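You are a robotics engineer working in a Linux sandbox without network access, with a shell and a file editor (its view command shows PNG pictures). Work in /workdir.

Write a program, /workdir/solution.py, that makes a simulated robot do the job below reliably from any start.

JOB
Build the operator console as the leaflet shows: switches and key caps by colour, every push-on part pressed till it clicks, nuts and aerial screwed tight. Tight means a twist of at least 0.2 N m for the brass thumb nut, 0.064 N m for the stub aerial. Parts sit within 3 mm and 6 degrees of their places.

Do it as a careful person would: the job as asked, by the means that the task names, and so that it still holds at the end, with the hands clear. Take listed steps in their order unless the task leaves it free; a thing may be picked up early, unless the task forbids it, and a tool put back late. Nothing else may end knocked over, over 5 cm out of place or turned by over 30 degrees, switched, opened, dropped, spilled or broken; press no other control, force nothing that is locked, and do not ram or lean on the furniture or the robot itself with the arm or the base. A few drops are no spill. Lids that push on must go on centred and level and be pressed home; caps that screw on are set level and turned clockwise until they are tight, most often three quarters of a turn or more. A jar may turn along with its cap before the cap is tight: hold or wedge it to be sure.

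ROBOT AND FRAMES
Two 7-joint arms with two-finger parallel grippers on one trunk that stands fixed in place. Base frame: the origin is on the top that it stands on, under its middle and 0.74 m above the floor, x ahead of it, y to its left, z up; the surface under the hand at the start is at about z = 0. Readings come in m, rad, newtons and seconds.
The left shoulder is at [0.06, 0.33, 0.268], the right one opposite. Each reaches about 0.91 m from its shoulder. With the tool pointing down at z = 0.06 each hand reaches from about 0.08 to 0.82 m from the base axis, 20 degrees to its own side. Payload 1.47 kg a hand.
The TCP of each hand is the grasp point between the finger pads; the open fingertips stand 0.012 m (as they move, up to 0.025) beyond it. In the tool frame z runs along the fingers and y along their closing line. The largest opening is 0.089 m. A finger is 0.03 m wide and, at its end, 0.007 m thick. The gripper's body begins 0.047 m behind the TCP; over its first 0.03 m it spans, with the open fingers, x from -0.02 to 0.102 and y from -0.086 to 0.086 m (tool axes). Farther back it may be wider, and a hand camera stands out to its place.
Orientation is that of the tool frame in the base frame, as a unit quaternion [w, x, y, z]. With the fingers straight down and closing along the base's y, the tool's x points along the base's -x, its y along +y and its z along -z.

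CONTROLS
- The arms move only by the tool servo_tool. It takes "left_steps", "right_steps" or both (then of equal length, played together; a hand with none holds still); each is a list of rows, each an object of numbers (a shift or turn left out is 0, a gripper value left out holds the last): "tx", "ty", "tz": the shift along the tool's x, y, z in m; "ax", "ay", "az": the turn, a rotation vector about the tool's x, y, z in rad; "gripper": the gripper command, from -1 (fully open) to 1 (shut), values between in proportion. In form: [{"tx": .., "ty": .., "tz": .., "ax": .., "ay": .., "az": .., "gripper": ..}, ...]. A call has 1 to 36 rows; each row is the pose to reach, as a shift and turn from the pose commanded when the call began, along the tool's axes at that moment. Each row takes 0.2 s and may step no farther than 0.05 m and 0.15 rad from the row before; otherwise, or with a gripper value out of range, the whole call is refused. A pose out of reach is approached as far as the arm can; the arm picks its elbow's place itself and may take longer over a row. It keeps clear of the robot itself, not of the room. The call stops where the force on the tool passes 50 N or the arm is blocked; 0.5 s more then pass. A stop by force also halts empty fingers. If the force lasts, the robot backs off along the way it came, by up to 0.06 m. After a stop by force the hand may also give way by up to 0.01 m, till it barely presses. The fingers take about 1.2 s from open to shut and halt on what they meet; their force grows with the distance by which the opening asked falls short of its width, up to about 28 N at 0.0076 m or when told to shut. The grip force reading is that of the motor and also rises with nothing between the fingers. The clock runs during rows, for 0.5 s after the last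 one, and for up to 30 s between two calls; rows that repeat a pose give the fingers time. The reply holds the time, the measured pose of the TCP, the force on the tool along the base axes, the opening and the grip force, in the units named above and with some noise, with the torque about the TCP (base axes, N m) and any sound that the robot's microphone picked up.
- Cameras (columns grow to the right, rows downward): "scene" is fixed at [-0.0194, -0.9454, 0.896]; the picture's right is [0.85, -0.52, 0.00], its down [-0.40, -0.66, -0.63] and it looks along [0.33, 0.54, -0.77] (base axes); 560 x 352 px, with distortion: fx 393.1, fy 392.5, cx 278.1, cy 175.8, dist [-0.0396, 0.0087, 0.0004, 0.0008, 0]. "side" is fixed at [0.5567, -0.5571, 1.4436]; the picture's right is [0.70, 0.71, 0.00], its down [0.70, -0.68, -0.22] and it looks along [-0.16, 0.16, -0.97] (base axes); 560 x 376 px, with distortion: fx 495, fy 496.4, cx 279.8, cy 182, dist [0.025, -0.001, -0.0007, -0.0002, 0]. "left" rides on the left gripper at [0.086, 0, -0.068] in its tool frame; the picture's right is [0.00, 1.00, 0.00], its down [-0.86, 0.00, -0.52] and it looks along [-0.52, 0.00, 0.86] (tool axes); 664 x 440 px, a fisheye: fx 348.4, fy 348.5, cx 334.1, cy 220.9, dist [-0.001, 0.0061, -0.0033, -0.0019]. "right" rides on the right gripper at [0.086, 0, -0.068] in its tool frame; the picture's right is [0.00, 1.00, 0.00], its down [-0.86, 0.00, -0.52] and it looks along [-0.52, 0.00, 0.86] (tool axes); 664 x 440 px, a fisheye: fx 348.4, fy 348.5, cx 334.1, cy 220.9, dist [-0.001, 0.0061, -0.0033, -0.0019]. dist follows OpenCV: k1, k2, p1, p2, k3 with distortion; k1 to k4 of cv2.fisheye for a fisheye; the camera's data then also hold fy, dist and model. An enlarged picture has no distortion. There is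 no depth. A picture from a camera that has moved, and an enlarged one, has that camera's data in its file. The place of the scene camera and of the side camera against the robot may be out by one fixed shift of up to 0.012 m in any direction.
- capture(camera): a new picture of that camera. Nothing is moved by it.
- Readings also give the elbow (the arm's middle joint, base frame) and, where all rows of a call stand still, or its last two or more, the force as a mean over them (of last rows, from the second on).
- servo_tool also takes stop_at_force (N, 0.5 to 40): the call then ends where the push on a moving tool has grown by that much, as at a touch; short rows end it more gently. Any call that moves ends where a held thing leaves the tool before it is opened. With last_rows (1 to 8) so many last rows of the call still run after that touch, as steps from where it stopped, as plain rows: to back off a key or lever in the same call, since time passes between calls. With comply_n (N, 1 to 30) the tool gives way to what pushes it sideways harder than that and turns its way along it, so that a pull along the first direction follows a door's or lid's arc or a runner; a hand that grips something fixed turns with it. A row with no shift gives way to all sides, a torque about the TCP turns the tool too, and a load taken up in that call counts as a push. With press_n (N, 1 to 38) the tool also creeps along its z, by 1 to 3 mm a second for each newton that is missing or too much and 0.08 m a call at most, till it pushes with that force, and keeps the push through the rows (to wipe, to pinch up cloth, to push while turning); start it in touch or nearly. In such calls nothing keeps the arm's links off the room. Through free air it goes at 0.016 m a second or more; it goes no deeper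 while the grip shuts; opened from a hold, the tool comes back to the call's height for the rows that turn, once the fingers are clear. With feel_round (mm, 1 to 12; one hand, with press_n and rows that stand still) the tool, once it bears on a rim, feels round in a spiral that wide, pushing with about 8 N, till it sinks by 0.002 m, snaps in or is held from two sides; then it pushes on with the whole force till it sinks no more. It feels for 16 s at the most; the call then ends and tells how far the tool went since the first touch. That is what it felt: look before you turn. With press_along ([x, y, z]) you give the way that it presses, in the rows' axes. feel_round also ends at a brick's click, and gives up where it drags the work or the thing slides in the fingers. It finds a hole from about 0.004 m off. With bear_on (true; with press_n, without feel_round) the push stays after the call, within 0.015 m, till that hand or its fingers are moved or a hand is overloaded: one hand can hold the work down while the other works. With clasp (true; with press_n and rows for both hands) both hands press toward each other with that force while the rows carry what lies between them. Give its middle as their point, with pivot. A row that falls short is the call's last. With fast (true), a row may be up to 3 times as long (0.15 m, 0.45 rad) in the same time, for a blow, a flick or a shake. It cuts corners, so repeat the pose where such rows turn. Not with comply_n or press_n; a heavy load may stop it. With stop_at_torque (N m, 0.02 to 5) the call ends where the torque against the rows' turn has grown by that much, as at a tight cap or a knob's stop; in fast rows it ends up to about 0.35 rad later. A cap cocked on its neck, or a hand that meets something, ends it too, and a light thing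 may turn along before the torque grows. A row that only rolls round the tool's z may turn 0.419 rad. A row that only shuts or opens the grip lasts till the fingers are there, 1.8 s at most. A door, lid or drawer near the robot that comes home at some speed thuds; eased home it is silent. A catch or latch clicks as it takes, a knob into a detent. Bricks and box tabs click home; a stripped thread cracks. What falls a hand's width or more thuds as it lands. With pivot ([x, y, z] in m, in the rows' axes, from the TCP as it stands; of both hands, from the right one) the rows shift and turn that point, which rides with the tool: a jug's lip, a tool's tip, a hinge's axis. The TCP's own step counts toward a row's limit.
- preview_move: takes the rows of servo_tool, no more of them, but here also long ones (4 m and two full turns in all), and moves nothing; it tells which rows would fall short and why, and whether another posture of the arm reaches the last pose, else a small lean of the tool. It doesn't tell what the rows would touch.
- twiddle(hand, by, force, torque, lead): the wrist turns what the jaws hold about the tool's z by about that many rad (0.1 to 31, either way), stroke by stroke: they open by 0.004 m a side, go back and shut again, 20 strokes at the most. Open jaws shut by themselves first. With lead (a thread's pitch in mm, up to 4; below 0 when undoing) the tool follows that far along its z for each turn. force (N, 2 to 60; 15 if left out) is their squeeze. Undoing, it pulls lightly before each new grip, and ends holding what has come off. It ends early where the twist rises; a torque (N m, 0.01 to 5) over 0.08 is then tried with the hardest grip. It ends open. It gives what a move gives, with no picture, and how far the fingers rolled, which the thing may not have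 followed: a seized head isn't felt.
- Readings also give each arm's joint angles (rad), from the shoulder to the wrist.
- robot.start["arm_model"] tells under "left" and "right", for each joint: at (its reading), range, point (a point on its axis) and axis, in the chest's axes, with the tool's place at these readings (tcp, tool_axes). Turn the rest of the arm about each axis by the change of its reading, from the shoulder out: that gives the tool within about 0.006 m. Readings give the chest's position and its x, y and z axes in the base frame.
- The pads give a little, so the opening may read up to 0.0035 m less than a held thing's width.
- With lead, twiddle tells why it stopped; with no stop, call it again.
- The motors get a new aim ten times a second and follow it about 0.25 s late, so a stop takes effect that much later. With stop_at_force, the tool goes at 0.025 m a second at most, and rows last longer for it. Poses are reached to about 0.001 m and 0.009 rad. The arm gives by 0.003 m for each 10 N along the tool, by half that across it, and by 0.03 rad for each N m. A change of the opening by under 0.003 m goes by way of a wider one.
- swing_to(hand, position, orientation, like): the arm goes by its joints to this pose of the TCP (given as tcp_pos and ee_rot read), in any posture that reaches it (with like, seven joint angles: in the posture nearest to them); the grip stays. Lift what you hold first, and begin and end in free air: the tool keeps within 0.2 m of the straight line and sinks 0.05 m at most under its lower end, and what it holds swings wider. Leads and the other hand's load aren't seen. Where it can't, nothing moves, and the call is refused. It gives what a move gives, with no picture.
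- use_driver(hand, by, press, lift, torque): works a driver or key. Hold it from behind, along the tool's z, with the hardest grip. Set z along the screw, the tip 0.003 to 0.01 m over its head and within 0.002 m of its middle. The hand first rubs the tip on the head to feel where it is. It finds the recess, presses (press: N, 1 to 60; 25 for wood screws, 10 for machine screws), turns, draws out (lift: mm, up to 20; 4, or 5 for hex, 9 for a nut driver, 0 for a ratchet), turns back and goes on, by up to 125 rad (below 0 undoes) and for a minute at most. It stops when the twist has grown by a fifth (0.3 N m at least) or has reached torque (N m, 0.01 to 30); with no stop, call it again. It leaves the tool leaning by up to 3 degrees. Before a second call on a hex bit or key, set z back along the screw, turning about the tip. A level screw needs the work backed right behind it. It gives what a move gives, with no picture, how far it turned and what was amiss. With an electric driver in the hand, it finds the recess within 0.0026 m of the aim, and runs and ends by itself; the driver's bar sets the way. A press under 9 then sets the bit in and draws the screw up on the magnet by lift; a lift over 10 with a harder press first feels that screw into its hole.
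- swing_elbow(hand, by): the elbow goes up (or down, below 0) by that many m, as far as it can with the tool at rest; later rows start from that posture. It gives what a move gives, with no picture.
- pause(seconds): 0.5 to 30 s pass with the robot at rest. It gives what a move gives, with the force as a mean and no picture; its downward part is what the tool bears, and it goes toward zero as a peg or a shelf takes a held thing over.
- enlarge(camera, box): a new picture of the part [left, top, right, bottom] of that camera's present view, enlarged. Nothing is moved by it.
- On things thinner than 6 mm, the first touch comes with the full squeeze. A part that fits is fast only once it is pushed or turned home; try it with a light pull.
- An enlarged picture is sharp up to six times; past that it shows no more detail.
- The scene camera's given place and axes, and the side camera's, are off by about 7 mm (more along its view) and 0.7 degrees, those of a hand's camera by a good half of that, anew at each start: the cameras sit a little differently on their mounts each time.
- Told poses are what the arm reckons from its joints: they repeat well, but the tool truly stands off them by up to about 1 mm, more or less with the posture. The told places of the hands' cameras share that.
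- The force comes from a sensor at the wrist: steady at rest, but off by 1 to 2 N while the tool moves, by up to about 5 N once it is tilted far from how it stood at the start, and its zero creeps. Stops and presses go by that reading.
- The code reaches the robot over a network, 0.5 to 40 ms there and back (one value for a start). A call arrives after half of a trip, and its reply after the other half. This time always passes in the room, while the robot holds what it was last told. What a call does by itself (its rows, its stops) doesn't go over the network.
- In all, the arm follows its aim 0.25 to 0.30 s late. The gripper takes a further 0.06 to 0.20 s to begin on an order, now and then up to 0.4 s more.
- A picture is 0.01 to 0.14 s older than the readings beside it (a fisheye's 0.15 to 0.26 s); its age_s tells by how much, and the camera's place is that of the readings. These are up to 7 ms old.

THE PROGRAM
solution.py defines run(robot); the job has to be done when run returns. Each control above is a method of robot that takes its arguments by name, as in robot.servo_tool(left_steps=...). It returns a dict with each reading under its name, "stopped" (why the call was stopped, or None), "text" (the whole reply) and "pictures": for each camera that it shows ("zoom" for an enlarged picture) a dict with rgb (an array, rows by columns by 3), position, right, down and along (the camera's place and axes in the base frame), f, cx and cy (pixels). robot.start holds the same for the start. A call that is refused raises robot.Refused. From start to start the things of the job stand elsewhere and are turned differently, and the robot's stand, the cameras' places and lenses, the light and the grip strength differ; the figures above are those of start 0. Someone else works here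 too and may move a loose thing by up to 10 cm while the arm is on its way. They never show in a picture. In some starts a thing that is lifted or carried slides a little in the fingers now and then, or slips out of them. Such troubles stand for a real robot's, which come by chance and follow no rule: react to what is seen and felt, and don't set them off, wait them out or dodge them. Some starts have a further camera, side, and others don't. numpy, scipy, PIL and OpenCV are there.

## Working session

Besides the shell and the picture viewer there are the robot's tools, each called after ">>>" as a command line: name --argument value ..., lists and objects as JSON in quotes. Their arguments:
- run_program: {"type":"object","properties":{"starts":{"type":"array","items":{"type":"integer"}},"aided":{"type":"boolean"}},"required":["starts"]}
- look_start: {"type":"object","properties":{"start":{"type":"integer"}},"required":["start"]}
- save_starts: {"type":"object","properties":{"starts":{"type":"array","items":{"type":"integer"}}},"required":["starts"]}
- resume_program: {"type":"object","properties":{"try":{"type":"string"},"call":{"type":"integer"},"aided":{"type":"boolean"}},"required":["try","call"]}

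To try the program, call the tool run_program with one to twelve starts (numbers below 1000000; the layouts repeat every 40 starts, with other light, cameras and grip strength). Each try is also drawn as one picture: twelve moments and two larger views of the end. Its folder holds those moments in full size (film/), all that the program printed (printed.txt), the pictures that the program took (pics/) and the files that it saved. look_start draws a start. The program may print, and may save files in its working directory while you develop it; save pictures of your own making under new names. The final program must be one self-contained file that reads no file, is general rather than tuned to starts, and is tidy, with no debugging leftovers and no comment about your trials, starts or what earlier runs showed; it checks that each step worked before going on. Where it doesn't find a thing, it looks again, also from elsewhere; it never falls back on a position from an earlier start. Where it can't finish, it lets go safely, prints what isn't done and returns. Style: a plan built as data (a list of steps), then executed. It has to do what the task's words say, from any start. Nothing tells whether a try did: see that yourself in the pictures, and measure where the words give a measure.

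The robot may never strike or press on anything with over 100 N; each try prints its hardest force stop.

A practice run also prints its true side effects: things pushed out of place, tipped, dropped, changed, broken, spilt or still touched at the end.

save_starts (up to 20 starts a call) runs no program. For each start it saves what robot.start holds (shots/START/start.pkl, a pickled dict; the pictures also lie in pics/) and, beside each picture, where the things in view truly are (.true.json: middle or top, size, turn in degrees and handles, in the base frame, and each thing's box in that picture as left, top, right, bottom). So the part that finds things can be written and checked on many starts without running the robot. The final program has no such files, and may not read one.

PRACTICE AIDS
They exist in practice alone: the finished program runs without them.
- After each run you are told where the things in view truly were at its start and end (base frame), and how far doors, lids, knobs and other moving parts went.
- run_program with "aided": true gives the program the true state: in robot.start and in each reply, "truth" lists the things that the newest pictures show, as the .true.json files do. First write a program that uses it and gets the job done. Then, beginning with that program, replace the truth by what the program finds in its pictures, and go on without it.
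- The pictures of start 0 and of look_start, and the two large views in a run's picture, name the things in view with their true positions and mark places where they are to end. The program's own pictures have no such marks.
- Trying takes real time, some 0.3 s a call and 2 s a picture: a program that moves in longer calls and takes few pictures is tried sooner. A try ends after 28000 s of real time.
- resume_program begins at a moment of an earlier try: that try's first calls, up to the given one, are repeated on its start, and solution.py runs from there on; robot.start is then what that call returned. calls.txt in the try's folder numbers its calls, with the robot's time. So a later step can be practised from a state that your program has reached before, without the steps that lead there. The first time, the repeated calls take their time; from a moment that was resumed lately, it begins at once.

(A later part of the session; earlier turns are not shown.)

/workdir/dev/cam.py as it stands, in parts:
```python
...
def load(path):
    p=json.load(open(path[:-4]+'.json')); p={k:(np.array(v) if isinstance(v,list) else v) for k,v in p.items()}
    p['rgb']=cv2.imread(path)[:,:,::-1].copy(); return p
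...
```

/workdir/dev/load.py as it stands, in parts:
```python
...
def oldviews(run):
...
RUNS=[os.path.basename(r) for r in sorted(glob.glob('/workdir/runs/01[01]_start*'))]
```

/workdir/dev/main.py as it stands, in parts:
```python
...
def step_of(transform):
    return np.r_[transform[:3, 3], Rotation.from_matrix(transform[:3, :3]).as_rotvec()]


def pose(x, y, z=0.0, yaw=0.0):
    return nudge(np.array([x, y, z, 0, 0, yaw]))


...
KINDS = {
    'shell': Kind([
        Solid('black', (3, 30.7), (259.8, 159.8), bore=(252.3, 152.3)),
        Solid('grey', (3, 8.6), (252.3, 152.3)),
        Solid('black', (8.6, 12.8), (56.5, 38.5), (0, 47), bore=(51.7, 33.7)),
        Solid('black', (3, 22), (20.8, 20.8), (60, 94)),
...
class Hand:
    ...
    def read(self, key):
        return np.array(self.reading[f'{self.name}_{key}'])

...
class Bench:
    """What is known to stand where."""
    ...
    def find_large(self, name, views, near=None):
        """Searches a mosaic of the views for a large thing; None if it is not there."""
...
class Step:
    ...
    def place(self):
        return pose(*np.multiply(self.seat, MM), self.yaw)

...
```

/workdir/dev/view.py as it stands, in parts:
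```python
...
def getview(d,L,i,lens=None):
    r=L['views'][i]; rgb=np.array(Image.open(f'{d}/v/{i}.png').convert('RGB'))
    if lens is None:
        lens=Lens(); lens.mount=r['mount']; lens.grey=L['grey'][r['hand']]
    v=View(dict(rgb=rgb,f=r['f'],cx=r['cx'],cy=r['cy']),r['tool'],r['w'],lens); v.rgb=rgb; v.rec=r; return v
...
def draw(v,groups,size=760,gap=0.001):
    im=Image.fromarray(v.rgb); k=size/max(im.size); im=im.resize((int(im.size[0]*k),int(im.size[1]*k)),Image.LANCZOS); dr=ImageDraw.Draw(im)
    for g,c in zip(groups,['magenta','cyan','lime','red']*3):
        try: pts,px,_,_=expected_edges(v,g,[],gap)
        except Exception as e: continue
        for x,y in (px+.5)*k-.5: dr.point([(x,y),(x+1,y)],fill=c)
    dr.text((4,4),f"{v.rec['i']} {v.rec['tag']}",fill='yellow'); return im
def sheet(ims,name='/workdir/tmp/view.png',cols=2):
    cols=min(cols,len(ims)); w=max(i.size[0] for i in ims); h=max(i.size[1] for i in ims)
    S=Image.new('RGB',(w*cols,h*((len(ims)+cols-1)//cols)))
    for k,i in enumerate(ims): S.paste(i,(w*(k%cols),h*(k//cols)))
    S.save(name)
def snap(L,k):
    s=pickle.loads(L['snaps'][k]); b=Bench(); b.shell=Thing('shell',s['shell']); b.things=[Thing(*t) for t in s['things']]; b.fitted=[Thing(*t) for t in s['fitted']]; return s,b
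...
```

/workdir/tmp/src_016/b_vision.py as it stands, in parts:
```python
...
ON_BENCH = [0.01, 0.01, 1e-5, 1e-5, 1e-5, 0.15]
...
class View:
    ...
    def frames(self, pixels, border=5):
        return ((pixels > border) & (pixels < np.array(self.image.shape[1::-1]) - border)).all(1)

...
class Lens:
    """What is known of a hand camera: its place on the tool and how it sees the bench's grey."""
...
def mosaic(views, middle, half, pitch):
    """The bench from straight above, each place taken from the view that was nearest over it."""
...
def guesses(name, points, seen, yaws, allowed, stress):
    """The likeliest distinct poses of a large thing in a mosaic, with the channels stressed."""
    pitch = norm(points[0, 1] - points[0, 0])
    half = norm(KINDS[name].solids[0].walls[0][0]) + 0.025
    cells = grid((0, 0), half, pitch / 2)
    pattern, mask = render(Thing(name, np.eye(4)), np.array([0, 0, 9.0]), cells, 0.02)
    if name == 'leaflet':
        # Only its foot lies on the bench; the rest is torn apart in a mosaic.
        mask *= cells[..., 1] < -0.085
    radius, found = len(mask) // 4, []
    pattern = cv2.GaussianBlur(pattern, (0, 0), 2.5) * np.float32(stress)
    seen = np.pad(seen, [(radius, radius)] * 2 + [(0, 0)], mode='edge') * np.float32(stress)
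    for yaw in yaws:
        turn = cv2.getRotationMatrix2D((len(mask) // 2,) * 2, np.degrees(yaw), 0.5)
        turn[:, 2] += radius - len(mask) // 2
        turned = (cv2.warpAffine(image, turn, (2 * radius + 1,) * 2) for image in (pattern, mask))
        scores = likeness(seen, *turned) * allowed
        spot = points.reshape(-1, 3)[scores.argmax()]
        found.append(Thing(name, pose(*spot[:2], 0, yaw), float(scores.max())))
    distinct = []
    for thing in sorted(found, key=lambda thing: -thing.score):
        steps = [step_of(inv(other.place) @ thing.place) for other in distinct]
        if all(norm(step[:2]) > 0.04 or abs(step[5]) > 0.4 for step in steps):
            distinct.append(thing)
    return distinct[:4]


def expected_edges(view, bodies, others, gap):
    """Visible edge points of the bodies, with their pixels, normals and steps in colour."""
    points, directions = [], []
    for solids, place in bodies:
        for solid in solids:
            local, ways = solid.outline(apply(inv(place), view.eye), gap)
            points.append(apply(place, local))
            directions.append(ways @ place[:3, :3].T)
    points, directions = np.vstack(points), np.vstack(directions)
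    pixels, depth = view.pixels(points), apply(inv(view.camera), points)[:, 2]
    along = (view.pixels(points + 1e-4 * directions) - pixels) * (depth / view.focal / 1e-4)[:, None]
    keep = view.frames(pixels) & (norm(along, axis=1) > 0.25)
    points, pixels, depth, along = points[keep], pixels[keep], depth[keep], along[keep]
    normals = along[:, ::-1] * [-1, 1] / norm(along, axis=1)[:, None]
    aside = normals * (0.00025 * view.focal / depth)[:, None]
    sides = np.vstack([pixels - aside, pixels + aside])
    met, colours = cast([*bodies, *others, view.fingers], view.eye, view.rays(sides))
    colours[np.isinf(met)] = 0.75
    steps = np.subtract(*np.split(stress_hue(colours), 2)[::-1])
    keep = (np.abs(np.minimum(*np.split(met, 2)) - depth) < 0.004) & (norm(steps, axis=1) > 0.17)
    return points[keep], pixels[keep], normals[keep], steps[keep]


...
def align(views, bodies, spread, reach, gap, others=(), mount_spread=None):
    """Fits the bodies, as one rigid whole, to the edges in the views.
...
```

```bash
cd /workdir && python3 - <<'EOF'
p='src/b_vision.py'; s=open(p).read()
s=s.replace('''    if name == 'leaflet':
        # Only its foot lies on the bench; the rest is torn apart in a mosaic.
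        mask *= cells[..., 1] < -0.085
''','')
s=s.replace('''def expected_edges(''','''def leaflet_pose(views, guess):
    """The pose near the guess in which the leaflet's face has paper inside its outline and none outside."""
    up = np.array([0, 0.503, 0.864])
    rim = [([x, -0.097, 0], up) for x in np.linspace(-0.2, 0.2, 12)]
    rim += [([side * 0.211, -0.097, 0] + up * height, np.array([-side, 0, 0]))
            for side in (1, -1) for height in np.linspace(0.015, 0.15, 6)]
    probes = np.array([[point + side * depth * inward for point, inward in rim for depth in (0.003, 0.009, 0.027)]
                       for side in (1, -1)])
    papers = [cv2.morphologyEx(np.clip((view.image / view.lens.grey).mean(-1), 1.1, 1.6), cv2.MORPH_CLOSE,
                               np.ones((21, 21))) for view in views]
    for pitch in (0.016, 0.004, 0.0015):
        places = np.array([guess @ pose(x * pitch, y * pitch, 0, turn * 3 * pitch)
                           for x in range(-9, 10) for y in range(-6, 7) for turn in range(-4, 5)])
        points = np.einsum('pij,skj->spki', places[:, :3, :3], probes) + places[:, None, :3, 3]
        scores = np.zeros(len(places))
        for view, paper in zip(views, papers):
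            pixels = view.pixels(points).reshape(-1, 2)
            shown = view.frames(pixels).reshape(points.shape[:3]).all(0)
            columns, rows = np.clip(pixels, 0, np.array(paper.shape[::-1]) - 1).astype(int).T
            scores += (np.subtract(*paper[rows, columns].reshape(points.shape[:3])) * shown).mean(1)
        guess = places[scores.argmax()]
    return guess


def expected_edges(''')
open(p,'w').write(s)
EOF
cd dev; cat > t_leaf.py <<'EOF'
from view import *
import time
ims=[]
sets=[]
for d in sorted(glob.glob('/workdir/runs/01[56]_*'),key=lambda d:int(d.split('start')[1])):
    L=pickle.load(open(d+'/log.pkl','rb')); s,b=snap(L,0); lens={}
    for h,(m,g) in zip(('right','left'),s['lens']): lens[h]=Lens(); lens[h].grey=g
    V=[getview(d,L,i,lens[L['views'][i]['hand']]) for i in range(10)]; sets.append((d[-7:],b.shell,V))
for r in RUNS:
    if int(r.split('start')[1]) in (2,8,16,18,26,35):
        V=oldviews(r)[:10]
        for i,v in enumerate(V): v.rec=dict(i=i,tag='')
        sets.append((r[-7:],Bench().find_large('shell',V),V))
for n,shell,V in sets:
    g=shell.place@pose(0.02,.3); t=time.time()
    near=sorted(V,key=lambda v:norm(v.eye-g[:3,3]))[:4]
    p=leaflet_pose(near,g); q,ag=align(near,[(KINDS['leaflet'].solids,p)],ON_BENCH,0.004,0.005)
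    print(n,step_of(inv(shell.place)@q)[[0,1,5]].round(3),(step_of(inv(p)@q)[[0,1,5]]*1000).round(),round(ag,2),round(time.time()-t,1))
    v=near[0]; v.rec['tag']=n; ims.append(draw(v,[[(KINDS['leaflet'].solids,q)]],320,0.002))
sheet(ims,cols=5)
EOF
OMP_NUM_THREADS=1 python3 t_leaf.py
```

```text
_start0 [0.027 0.297 0.004] [-1. -1. -0.] 0.38 0.5
_start1 [ 0.002  0.28  -0.013] [-0.  0.  2.] 0.52 0.5
_start3 [0.022 0.312 0.084] [-0.  2. 13.] 0.8 0.4
_start4 [-0.005  0.327  0.018] [ -0.   1. -16.] 0.77 0.4
_start5 [0.073 0.272 0.017] [-0. -0.  9.] 0.37 0.4
_start6 [ 0.068  0.326 -0.053] [-1. -1.  1.] 0.75 0.4
_start7 [ 0.035  0.301 -0.038] [ 1. -0. -5.] 0.42 0.4
_start9 [0.017 0.327 0.05 ] [1. 1. 5.] 0.37 0.4
start10 [0.015 0.276 0.169] [-0.  2. -7.] 0.73 0.4
start11 [ 0.073  0.315 -0.014] [ 1.  1. -2.] 0.73 0.4
start12 [0.091 0.318 0.05 ] [1. 0. 6.] 0.64 0.4
start13 [-0.028  0.334 -0.011] [ 0. -1.  8.] 0.48 0.4
start14 [0.013 0.277 0.033] [ 1.  1. 15.] 0.51 0.4
start15 [ 0.003  0.337 -0.02 ] [-1.  1.  4.] 0.76 0.4
start17 [0.073 0.307 0.168] [ 0. -0. -1.] 0.35 0.4
start34 [-0.079  0.29   0.019] [1. 0. 4.] 0.48 0.5
_start2 [ 0.018  0.321 -0.021] [ 1. -1. -6.] 0.46 0.4
start16 [ 0.018  0.317 -0.001] [ 0.  1. 11.] 0.42 0.5
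start18 [-0.095  0.333 -0.05 ] [ 1.  1. -2.] 0.35 0.5
start26 [0.019 0.339 0.005] [-3.  1. -5.] 0.67 0.4
start35 [-0.003  0.324  0.002] [ 1. -1.  6.] 0.63 0.4
_start8 [-0.065  0.331 -0.049] [-3. -1.  4.] 0.44 0.4
```

View /workdir/tmp/view.png

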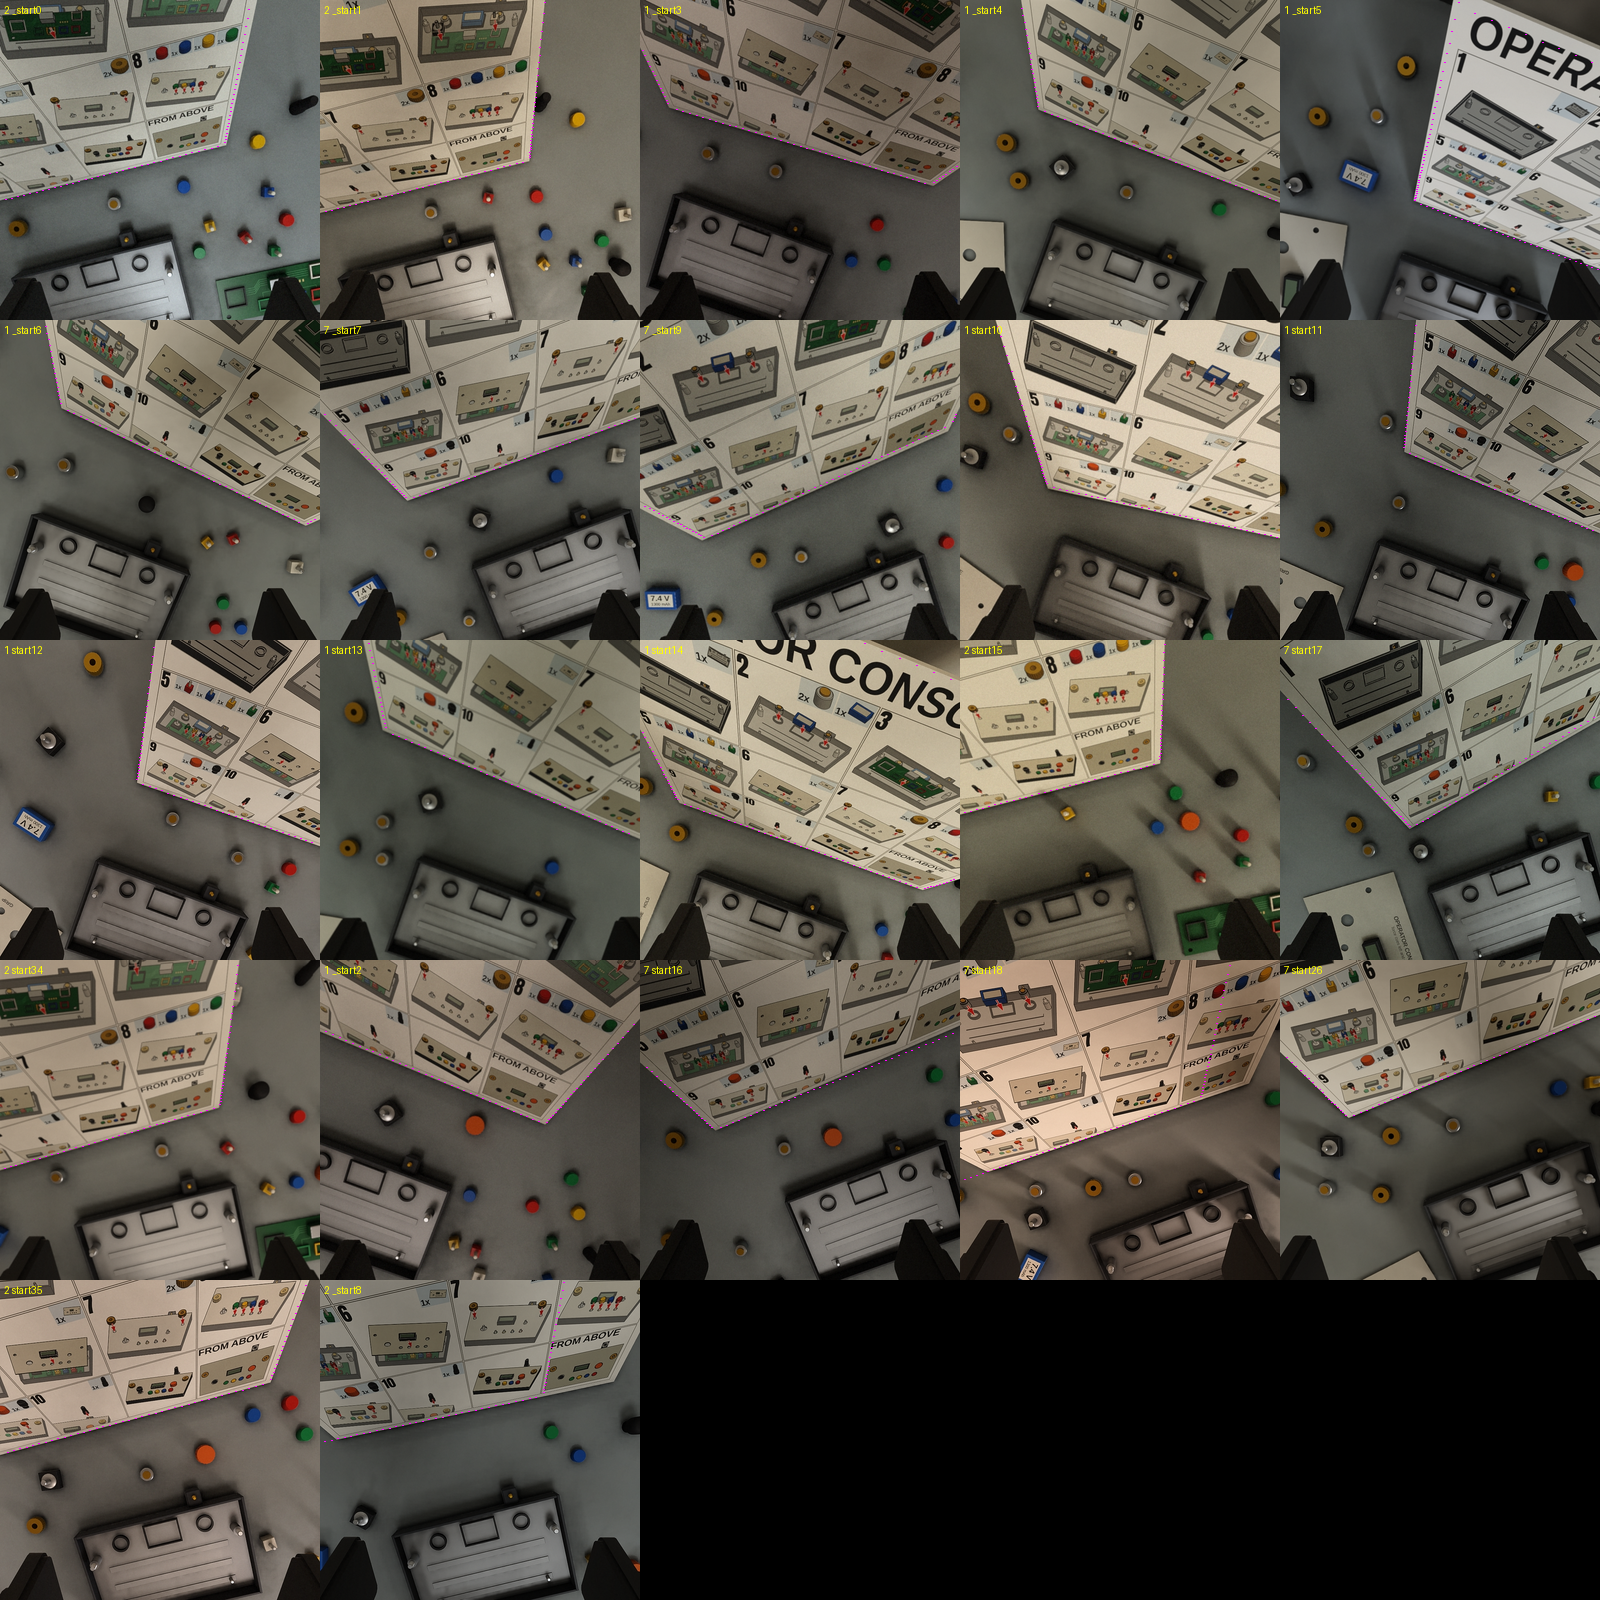

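```bash
cd /workdir/dev; cat > t_leaf2.py <<'EOF'
from view import *
ims=[]
for r in ('011_start8','011_start18'):
    V=oldviews(r); print(len(V),[v.tag for v in V]); V=V[:10]
    for i,v in enumerate(V): v.rec=dict(i=i,tag='')
    shell=Bench().find_large('shell',V); g=shell.place@pose(0.02,.3)
    near=sorted(V,key=lambda v:norm(v.eye-g[:3,3]))[:4]; p=leaflet_pose(near,g)
    for v in near:
        ims.append(draw(v,[[(KINDS['leaflet'].solids,p)]],300,0.002)); print(v.lens.grey)
    for v in near:
        P=cv2.morphologyEx(np.clip((v.image / v.lens.grey).mean(-1), 1.1, 1.6), cv2.MORPH_CLOSE,np.ones((21, 21)))
        ims.append(Image.fromarray(((P-1.1)*500).astype(np.uint8)).convert('RGB').resize((300,300)))
sheet(ims,cols=4)
EOF
OMP_NUM_THREADS=1 python3 t_leaf2.py
```

```text
10 ['[ 0.23 -0.15]', '[ 0.52 -0.15]', '[ 0.52 -0.45]', '[ 0.5  -0.75]', '[ 0.23 -0.75]', '[ 0.25 -0.45]', '[0.23 0.15]', '[0.52 0.15]', '[0.52 0.45]', '[0.25 0.45]']
[74.4383 76.4107 73.1983]
[74.4383 76.4107 73.1983]
[74.4383 76.4107 73.1983]
[74.4383 76.4107 73.1983]
10 ['[ 0.23 -0.15]', '[ 0.52 -0.15]', '[ 0.52 -0.45]', '[ 0.5  -0.75]', '[ 0.23 -0.75]', '[ 0.25 -0.45]', '[0.23 0.15]', '[0.52 0.15]', '[0.52 0.45]', '[0.25 0.45]']
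[94.8566 80.6218 68.4308]
[80.6243 81.8948 75.8483]
[94.8566 80.6218 68.4308]
[94.8566 80.6218 68.4308]
```

View /workdir/tmp/view.png

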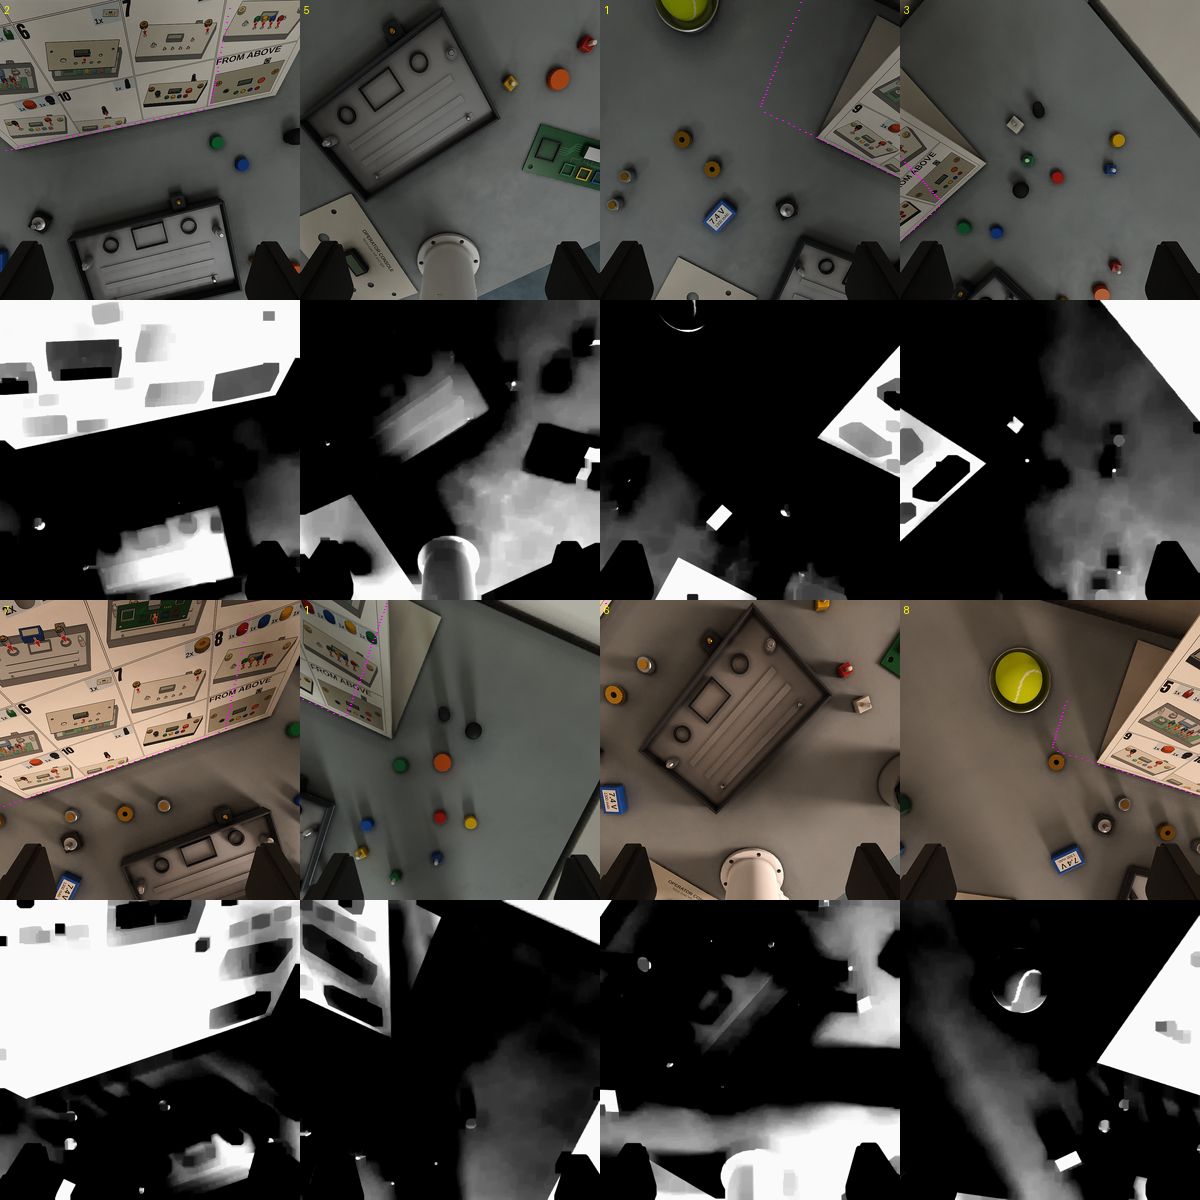

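```bash
cd /workdir; ls; wc -l src/*; cat dev/build.sh; ls dev; cat src/a_shapes.py
```

```text
__pycache__
dev
pics
runs
shots
solution.py
src
start0
tmp
  254 src/a_shapes.py
  290 src/b_vision.py
  246 src/c_hand.py
  135 src/d_bench.py
  592 src/e_job.py
   65 src/z_debug.py
 1582 total
#!/bin/bash
cd /workdir; cat src/[a-z]_*.py > solution.py; python3 -m py_compile solution.py && echo built $(wc -l < solution.py)
__pycache__
ba.py
build.sh
cam.py
exp.py
geo1.py
geo2.py
geo3.py
grid.py
lg.sh
list.py
load.py
main.py
mock.py
models.py
mont.py
mosaic.py
mot.py
obs.py
par.sh
refine.py
show.py
t1.py
t_big.py
t_cal.py
t_close.py
t_col.py
t_leaf.py
t_leaf0.py
t_leaf2.py
t_patch.py
t_rel.py
t_scan.py
t_shape.py
t_shape2.py
t_small.py
truth.py
view.py
vis.py
"""Builds the operator console.

The hand cameras survey the bench, and every part is recognised and measured by matching a
simple solid model of it to the pictures. PLAN lists the leaflet's steps; each is carried out
by the hand that reaches best, and is checked by sight, touch and sound before the next one.
Lengths are in metres, except in the tables of shapes and steps, which are in millimetres.
"""
import re
from copy import copy
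from dataclasses import dataclass
from itertools import islice

import cv2
import numpy as np
from numpy.linalg import inv, norm
from scipy.spatial.transform import Rotation

MM = 0.001
QUARTER = np.pi / 2


# ------------------------------------------------------------------------------ geometry

def wrap(angle):
    return (angle + np.pi) % (2 * np.pi) - np.pi


def nudge(step):
    """The transform of a shift and a rotation vector."""
    out = np.eye(4)
    out[:3, 3] = step[:3]
    out[:3, :3] = Rotation.from_rotvec(step[3:]).as_matrix()
    return out


def step_of(transform):
    return np.r_[transform[:3, 3], Rotation.from_matrix(transform[:3, :3]).as_rotvec()]


def pose(x, y, z=0.0, yaw=0.0):
    return nudge(np.array([x, y, z, 0, 0, yaw]))


def yaw_of(transform):
    return np.arctan2(transform[1, 0], transform[0, 0])


def apply(transform, points):
    return np.asarray(points) @ transform[:3, :3].T + transform[:3, 3]


class Solid:
    """An upright box (size is a pair) or cylinder (size is a diameter), given in mm.

    It may be bored through, taper to another size at its top, and lean along y.
    """

    def __init__(self, colour, heights, size, at=(0, 0), bore=None, top=None, lean=0):
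        self.colour = colour
        self.round = np.ndim(size) == 0
        self.low = np.array([*at, heights[0]]) * MM
        self.high = np.array([at[0], at[1] + lean, heights[1]]) * MM
        walls = [(size, size if top is None else top)] + ([] if bore is None else [(bore, bore)])
        self.walls = [np.array([np.ones(2) * end for end in wall]) * MM / 2 for wall in walls]
        self.faces = [self.planes(wall) for wall in self.walls]
        self.bounds = self.planes([self.walls[0].max(0)] * 2)
        upright = 0.4 if colour in ('steel', 'brass') else 0.55
        self.side_light = upright + (1 - upright) * self.faces[0][0][2:, 2].max() ** 3

    def planes(self, wall):
        sides = 20 if self.round else 4
        angle = np.arange(sides) * 2 * np.pi / sides
        out = np.c_[np.cos(angle), np.sin(angle)]
        low, high = (out @ end[:2] + (half[0] if self.round else np.abs(out) @ half)
                     for end, half in zip((self.low, self.high), wall))
        slope = (low - high) / (self.high[2] - self.low[2])
        normals = np.vstack([[0, 0, 1], [0, 0, -1], np.c_[out, slope]])
        offsets = np.r_[self.high[2], -self.low[2], low + slope * self.low[2]]
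        length = norm(normals, axis=1)
        return normals / length[:, None], offsets / length

    def depth(self, eye, rays):
        """How far along each ray the solid begins; infinite where the ray misses it."""
        spans = []
        for normals, offsets in self.faces:
            rate = normals @ rays.T + 1e-15
            cut = (offsets - normals @ eye)[:, None] / rate
            spans.append((np.where(rate < 0, cut, -np.inf).max(0),
                          np.where(rate > 0, cut, np.inf).min(0)))
        enter, leave = spans[0]
        for into, out in spans[1:]:
            enter = np.where((into <= enter + 1e-9) & (out > enter), out + 1e-9, enter)
        return np.where((enter < leave) & (enter > 0), enter, np.inf)

    def distance(self, points):
        """At least how far each point is from the solid; below zero inside it."""
        bounds, outer, *bore = (normals @ points.T - offsets[:, None]
                                for normals, offsets in [self.bounds, *self.faces])
        return np.max([bounds.max(0), outer.max(0), *(-wall[2:].max(0) for wall in bore)], 0)

    def outline(self, eye, gap):
        """Points along the edges and silhouette lines, with the lines' directions."""
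        points, directions, lines = [], [], []
        for low, high in self.walls:
            if self.round:
                count = int(np.clip(2 * np.pi * low[0] / gap, 16, 60))
                angle = np.arange(count) * 2 * np.pi / count
                out = np.c_[np.cos(angle), np.sin(angle), 0 * angle]
                points += [self.low + out * low[0], self.high + out * high[0]]
                directions += [np.cross([0, 0, 1], out)] * 2
                to_eye = eye - self.low
                radius = low[0] + (high[0] - low[0]) * to_eye[2] / (self.high[2] - self.low[2])
                if norm(to_eye[:2]) > abs(radius):
                    spread = np.arccos(radius / norm(to_eye[:2]))
                    for turn in np.arctan2(to_eye[1], to_eye[0]) + np.array([spread, -spread]):
                        out = np.array([np.cos(turn), np.sin(turn), 0])
                        lines.append((self.low + out * low[0], self.high + out * high[0]))
            else:
                signs = np.array([[1, 1, 0], [-1, 1, 0], [-1, -1, 0], [1, -1, 0]])
                foot, head = self.low + signs * [*low, 0], self.high + signs * [*high, 0]
                for i in range(4):
                    lines += [(foot[i], foot[i - 1]), (head[i], head[i - 1]), (foot[i], head[i])]
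        for start, end in lines:
            length = norm(end - start)
            count = int(min(length / gap, 40))
            if count > 1:
                points.append(np.linspace(start, end, count + 2)[1:-1])
                directions.append(np.tile((end - start) / length, (count, 1)))
        return np.vstack(points), np.vstack(directions)


def cast(scene, eye, rays):
    """The depth and the colour that each ray meets in a scene, a list of (solids, pose)."""
    nearest, colours = np.full(len(rays), np.inf), np.ones((len(rays), 3))
    for solids, place in scene:
        start, ways = apply(inv(place), eye), rays @ place[:3, :3]
        for solid in solids:
            depth = solid.depth(start, ways)
            hit = depth < nearest
            on_top = start[2] + ways[hit, 2] * depth[hit] > solid.high[2] - 1e-6
            nearest[hit] = depth[hit]
            colours[hit] = np.outer(np.where(on_top, 1, solid.side_light), COLOURS[solid.colour])
    return nearest, colours


# ------------------------------------------------------------------------------ the kit

# Colours as multiples of the bench's grey.
COLOURS = dict(
    black=(.25, .23, .23), grey=(1, .96, .96), steel=(1.2, 1.12, 1.08), white=(1.85, 1.8, 1.7),
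    cream=(1.55, 1.43, 1.3), pcb=(.38, .68, .44), lcd=(.8, .9, .7), shade=(.75, .75, .75),
    red=(1.4, .25, .2), blue=(.25, .58, 1.25), yellow=(1.7, 1.25, .12), green=(.22, .9, .44),
    orange=(1.7, .69, .2), brass=(1.22, .78, .14), felt=(1.5, 1.55, .15))
KEYS = dict(red=64, blue=34, yellow=4, green=-26)


def mark(colour, height, size, at=(0, 0)):
    return Solid(colour, (height - .01, height + .02), size, at)


def chamfered(colour, heights, size, at=(0, 0), chamfer=1):
    low, high = heights
    return [Solid(colour, (low, high - chamfer), size, at),
            Solid(colour, (high - chamfer, high), size, at, top=size - 2 * chamfer)]


@dataclass
class Kind:
    solids: list
    turns: int = 0          # yaws in which it looks the same; 0 if it is round
    widths: tuple = ()      # between jaws that close along its y and, if they may, its x
    tips: float = 0         # height of the fingertips over its foot
    hold: tuple = (0, 0)    # where the jaws take it
    large: bool = False

    def __post_init__(self):
        self.widths, self.tips = np.array(self.widths, ndmin=1) * MM, self.tips * MM
        self.hold = np.array([*self.hold, 0]) * MM
        self.height = max(solid.high[2] for solid in self.solids)


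KINDS = {
    'shell': Kind([
        Solid('black', (3, 30.7), (259.8, 159.8), bore=(252.3, 152.3)),
        Solid('grey', (3, 8.6), (252.3, 152.3)),
        Solid('black', (8.6, 12.8), (56.5, 38.5), (0, 47), bore=(51.7, 33.7)),
        Solid('black', (3, 22), (20.8, 20.8), (60, 94)),
        *chamfered('brass', (22, 28.3), 5.8, (60, 94)),
        *(Solid('black', (8.6, 13.9), 27.1, (x, 47), bore=20.6) for x in (-68, 68)),
        *(Solid('grey', (8.6, 30.7), 14.1, (x, 30)) for x in (-112, 112)),
        *(solid for x in (-112, 112) for solid in chamfered('grey', (30.7, 42.7), 8.4, (x, 30))),
        *(solid for x in (-89, 89) for solid in chamfered('grey', (8.6, 21), 6, (x, -56)))],
        1, large=True),
    'board': Kind([
        Solid('pcb', (0, 3), (199.7, 79.6)),
        Solid('steel', (3, 16.3), (31.9, 19.8), (0, 19)),
        Solid('black', (3, 6.6), (34.1, 34.1), (-72, 4), bore=(29.2, 29.2)),
        Solid('cream', (3, 6.6), (25.2, 25.2), (68, 24), bore=(20.4, 20.4)),
        *(Solid(colour, (3, 6.6), (21.1, 21.1), (x, -18), bore=(16.3, 16.3))
          for colour, x in KEYS.items())], 1, 20, 6, (0, 19), True),
    'plate': Kind([
        Solid('cream', (0, 3), (260, 160)),
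        Solid('black', (3, 17.4), (56.6, 27.2), (0, 6)),
        mark('lcd', 17.4, (48.2, 18.2), (0, 6)),
        mark('shade', 3, 22.1, (-72, -22)),
        mark('shade', 3, 14.1, (68, -2)),
        *(mark('shade', 3, 10.1, (x, 30)) for x in (-112, 112)),
        *(mark('shade', 3, 13.1, (x, -44)) for x in KEYS.values())], 1, 28, 6, (0, 6), True),
    'leaflet': Kind([Solid('white', (0, 258), (422, 194), top=(422, 44), lean=75)], 1, large=True),
    'ball': Kind([Solid('shade', (0, 25), 70, top=92), Solid('felt', (25, 58), 66, top=56),
                  Solid('felt', (58, 74), 56, top=20)], large=True),
    'clutter': Kind([Solid('shade', (0, 40), 36)]),
    'motor': Kind([*chamfered('steel', (0, 18.6), 19.8, chamfer=0.85), Solid('brass', (18.6, 21.1), 12)],
                  0, 20, 7),
    'battery': Kind([Solid('blue', (0, 19.3), (31.2, 49.6)), mark('white', 19.3, (22.2, 40.1))],
                    2, (50, 32), 6.5),
    'encoder': Kind([Solid('cream', (0, 15.5), (19, 19)), *chamfered('steel', (15.5, 32.9), 6)],
                    4, (19, 19), 6),
    'joystick': Kind([Solid('black', (0, 15.6), (27.7, 27.7)), Solid('steel', (15.6, 16.9), 22.2, top=7.9),
                      *chamfered('steel', (16.9, 35.7), 7.9)], 4, (28, 28), 6),
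    'nut': Kind([Solid('brass', (0, 5), 18), Solid('brass', (5, 16.1), 25), mark('black', 16.1, 8.7)],
                0, 25.6, 5),
    'knob': Kind(chamfered('orange', (0, 16.3), 28, chamfer=0.85), 0, 28, 4),
    'grip': Kind([Solid('black', (0, 14), 17.8), Solid('black', (14, 16.3), 17.8, top=25),
                  Solid('black', (16.3, 30.8), 25), Solid('black', (30.8, 35.1), 25, top=21.1)], 0, 25, 16),
    'aerial': Kind([Solid('black', (0, 17), 18.5), Solid('black', (17, 45), 15.8, top=14.2),
                    Solid('black', (45, 49.4), 14.2, top=11)], 0, 18, 18),
    **{f'{colour} switch': Kind([Solid(colour, (0, 15.4), (14.9, 14.9)), *chamfered('white', (15.4, 30.8), 6)],
                                4, (15, 15), 6) for colour in KEYS},
    **{f'{colour} cap': Kind([Solid(colour, (0, 10.8), 20), Solid(colour, (10.8, 13), 20, top=18.2)],
                             0, 20, 3) for colour in KEYS},
}
SMALL_PARTS = [name for name, kind in KINDS.items() if kind.tips and not kind.large]


@dataclass(eq=False)
class Thing:
    name: str
    place: np.ndarray
    score: float = 1.0

    @property
    def kind(self):
        return KINDS[self.name]

    @property
    def body(self):
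        return self.kind.solids, self.place

    @property
    def middle(self):
        return self.place[:3, 3]
```

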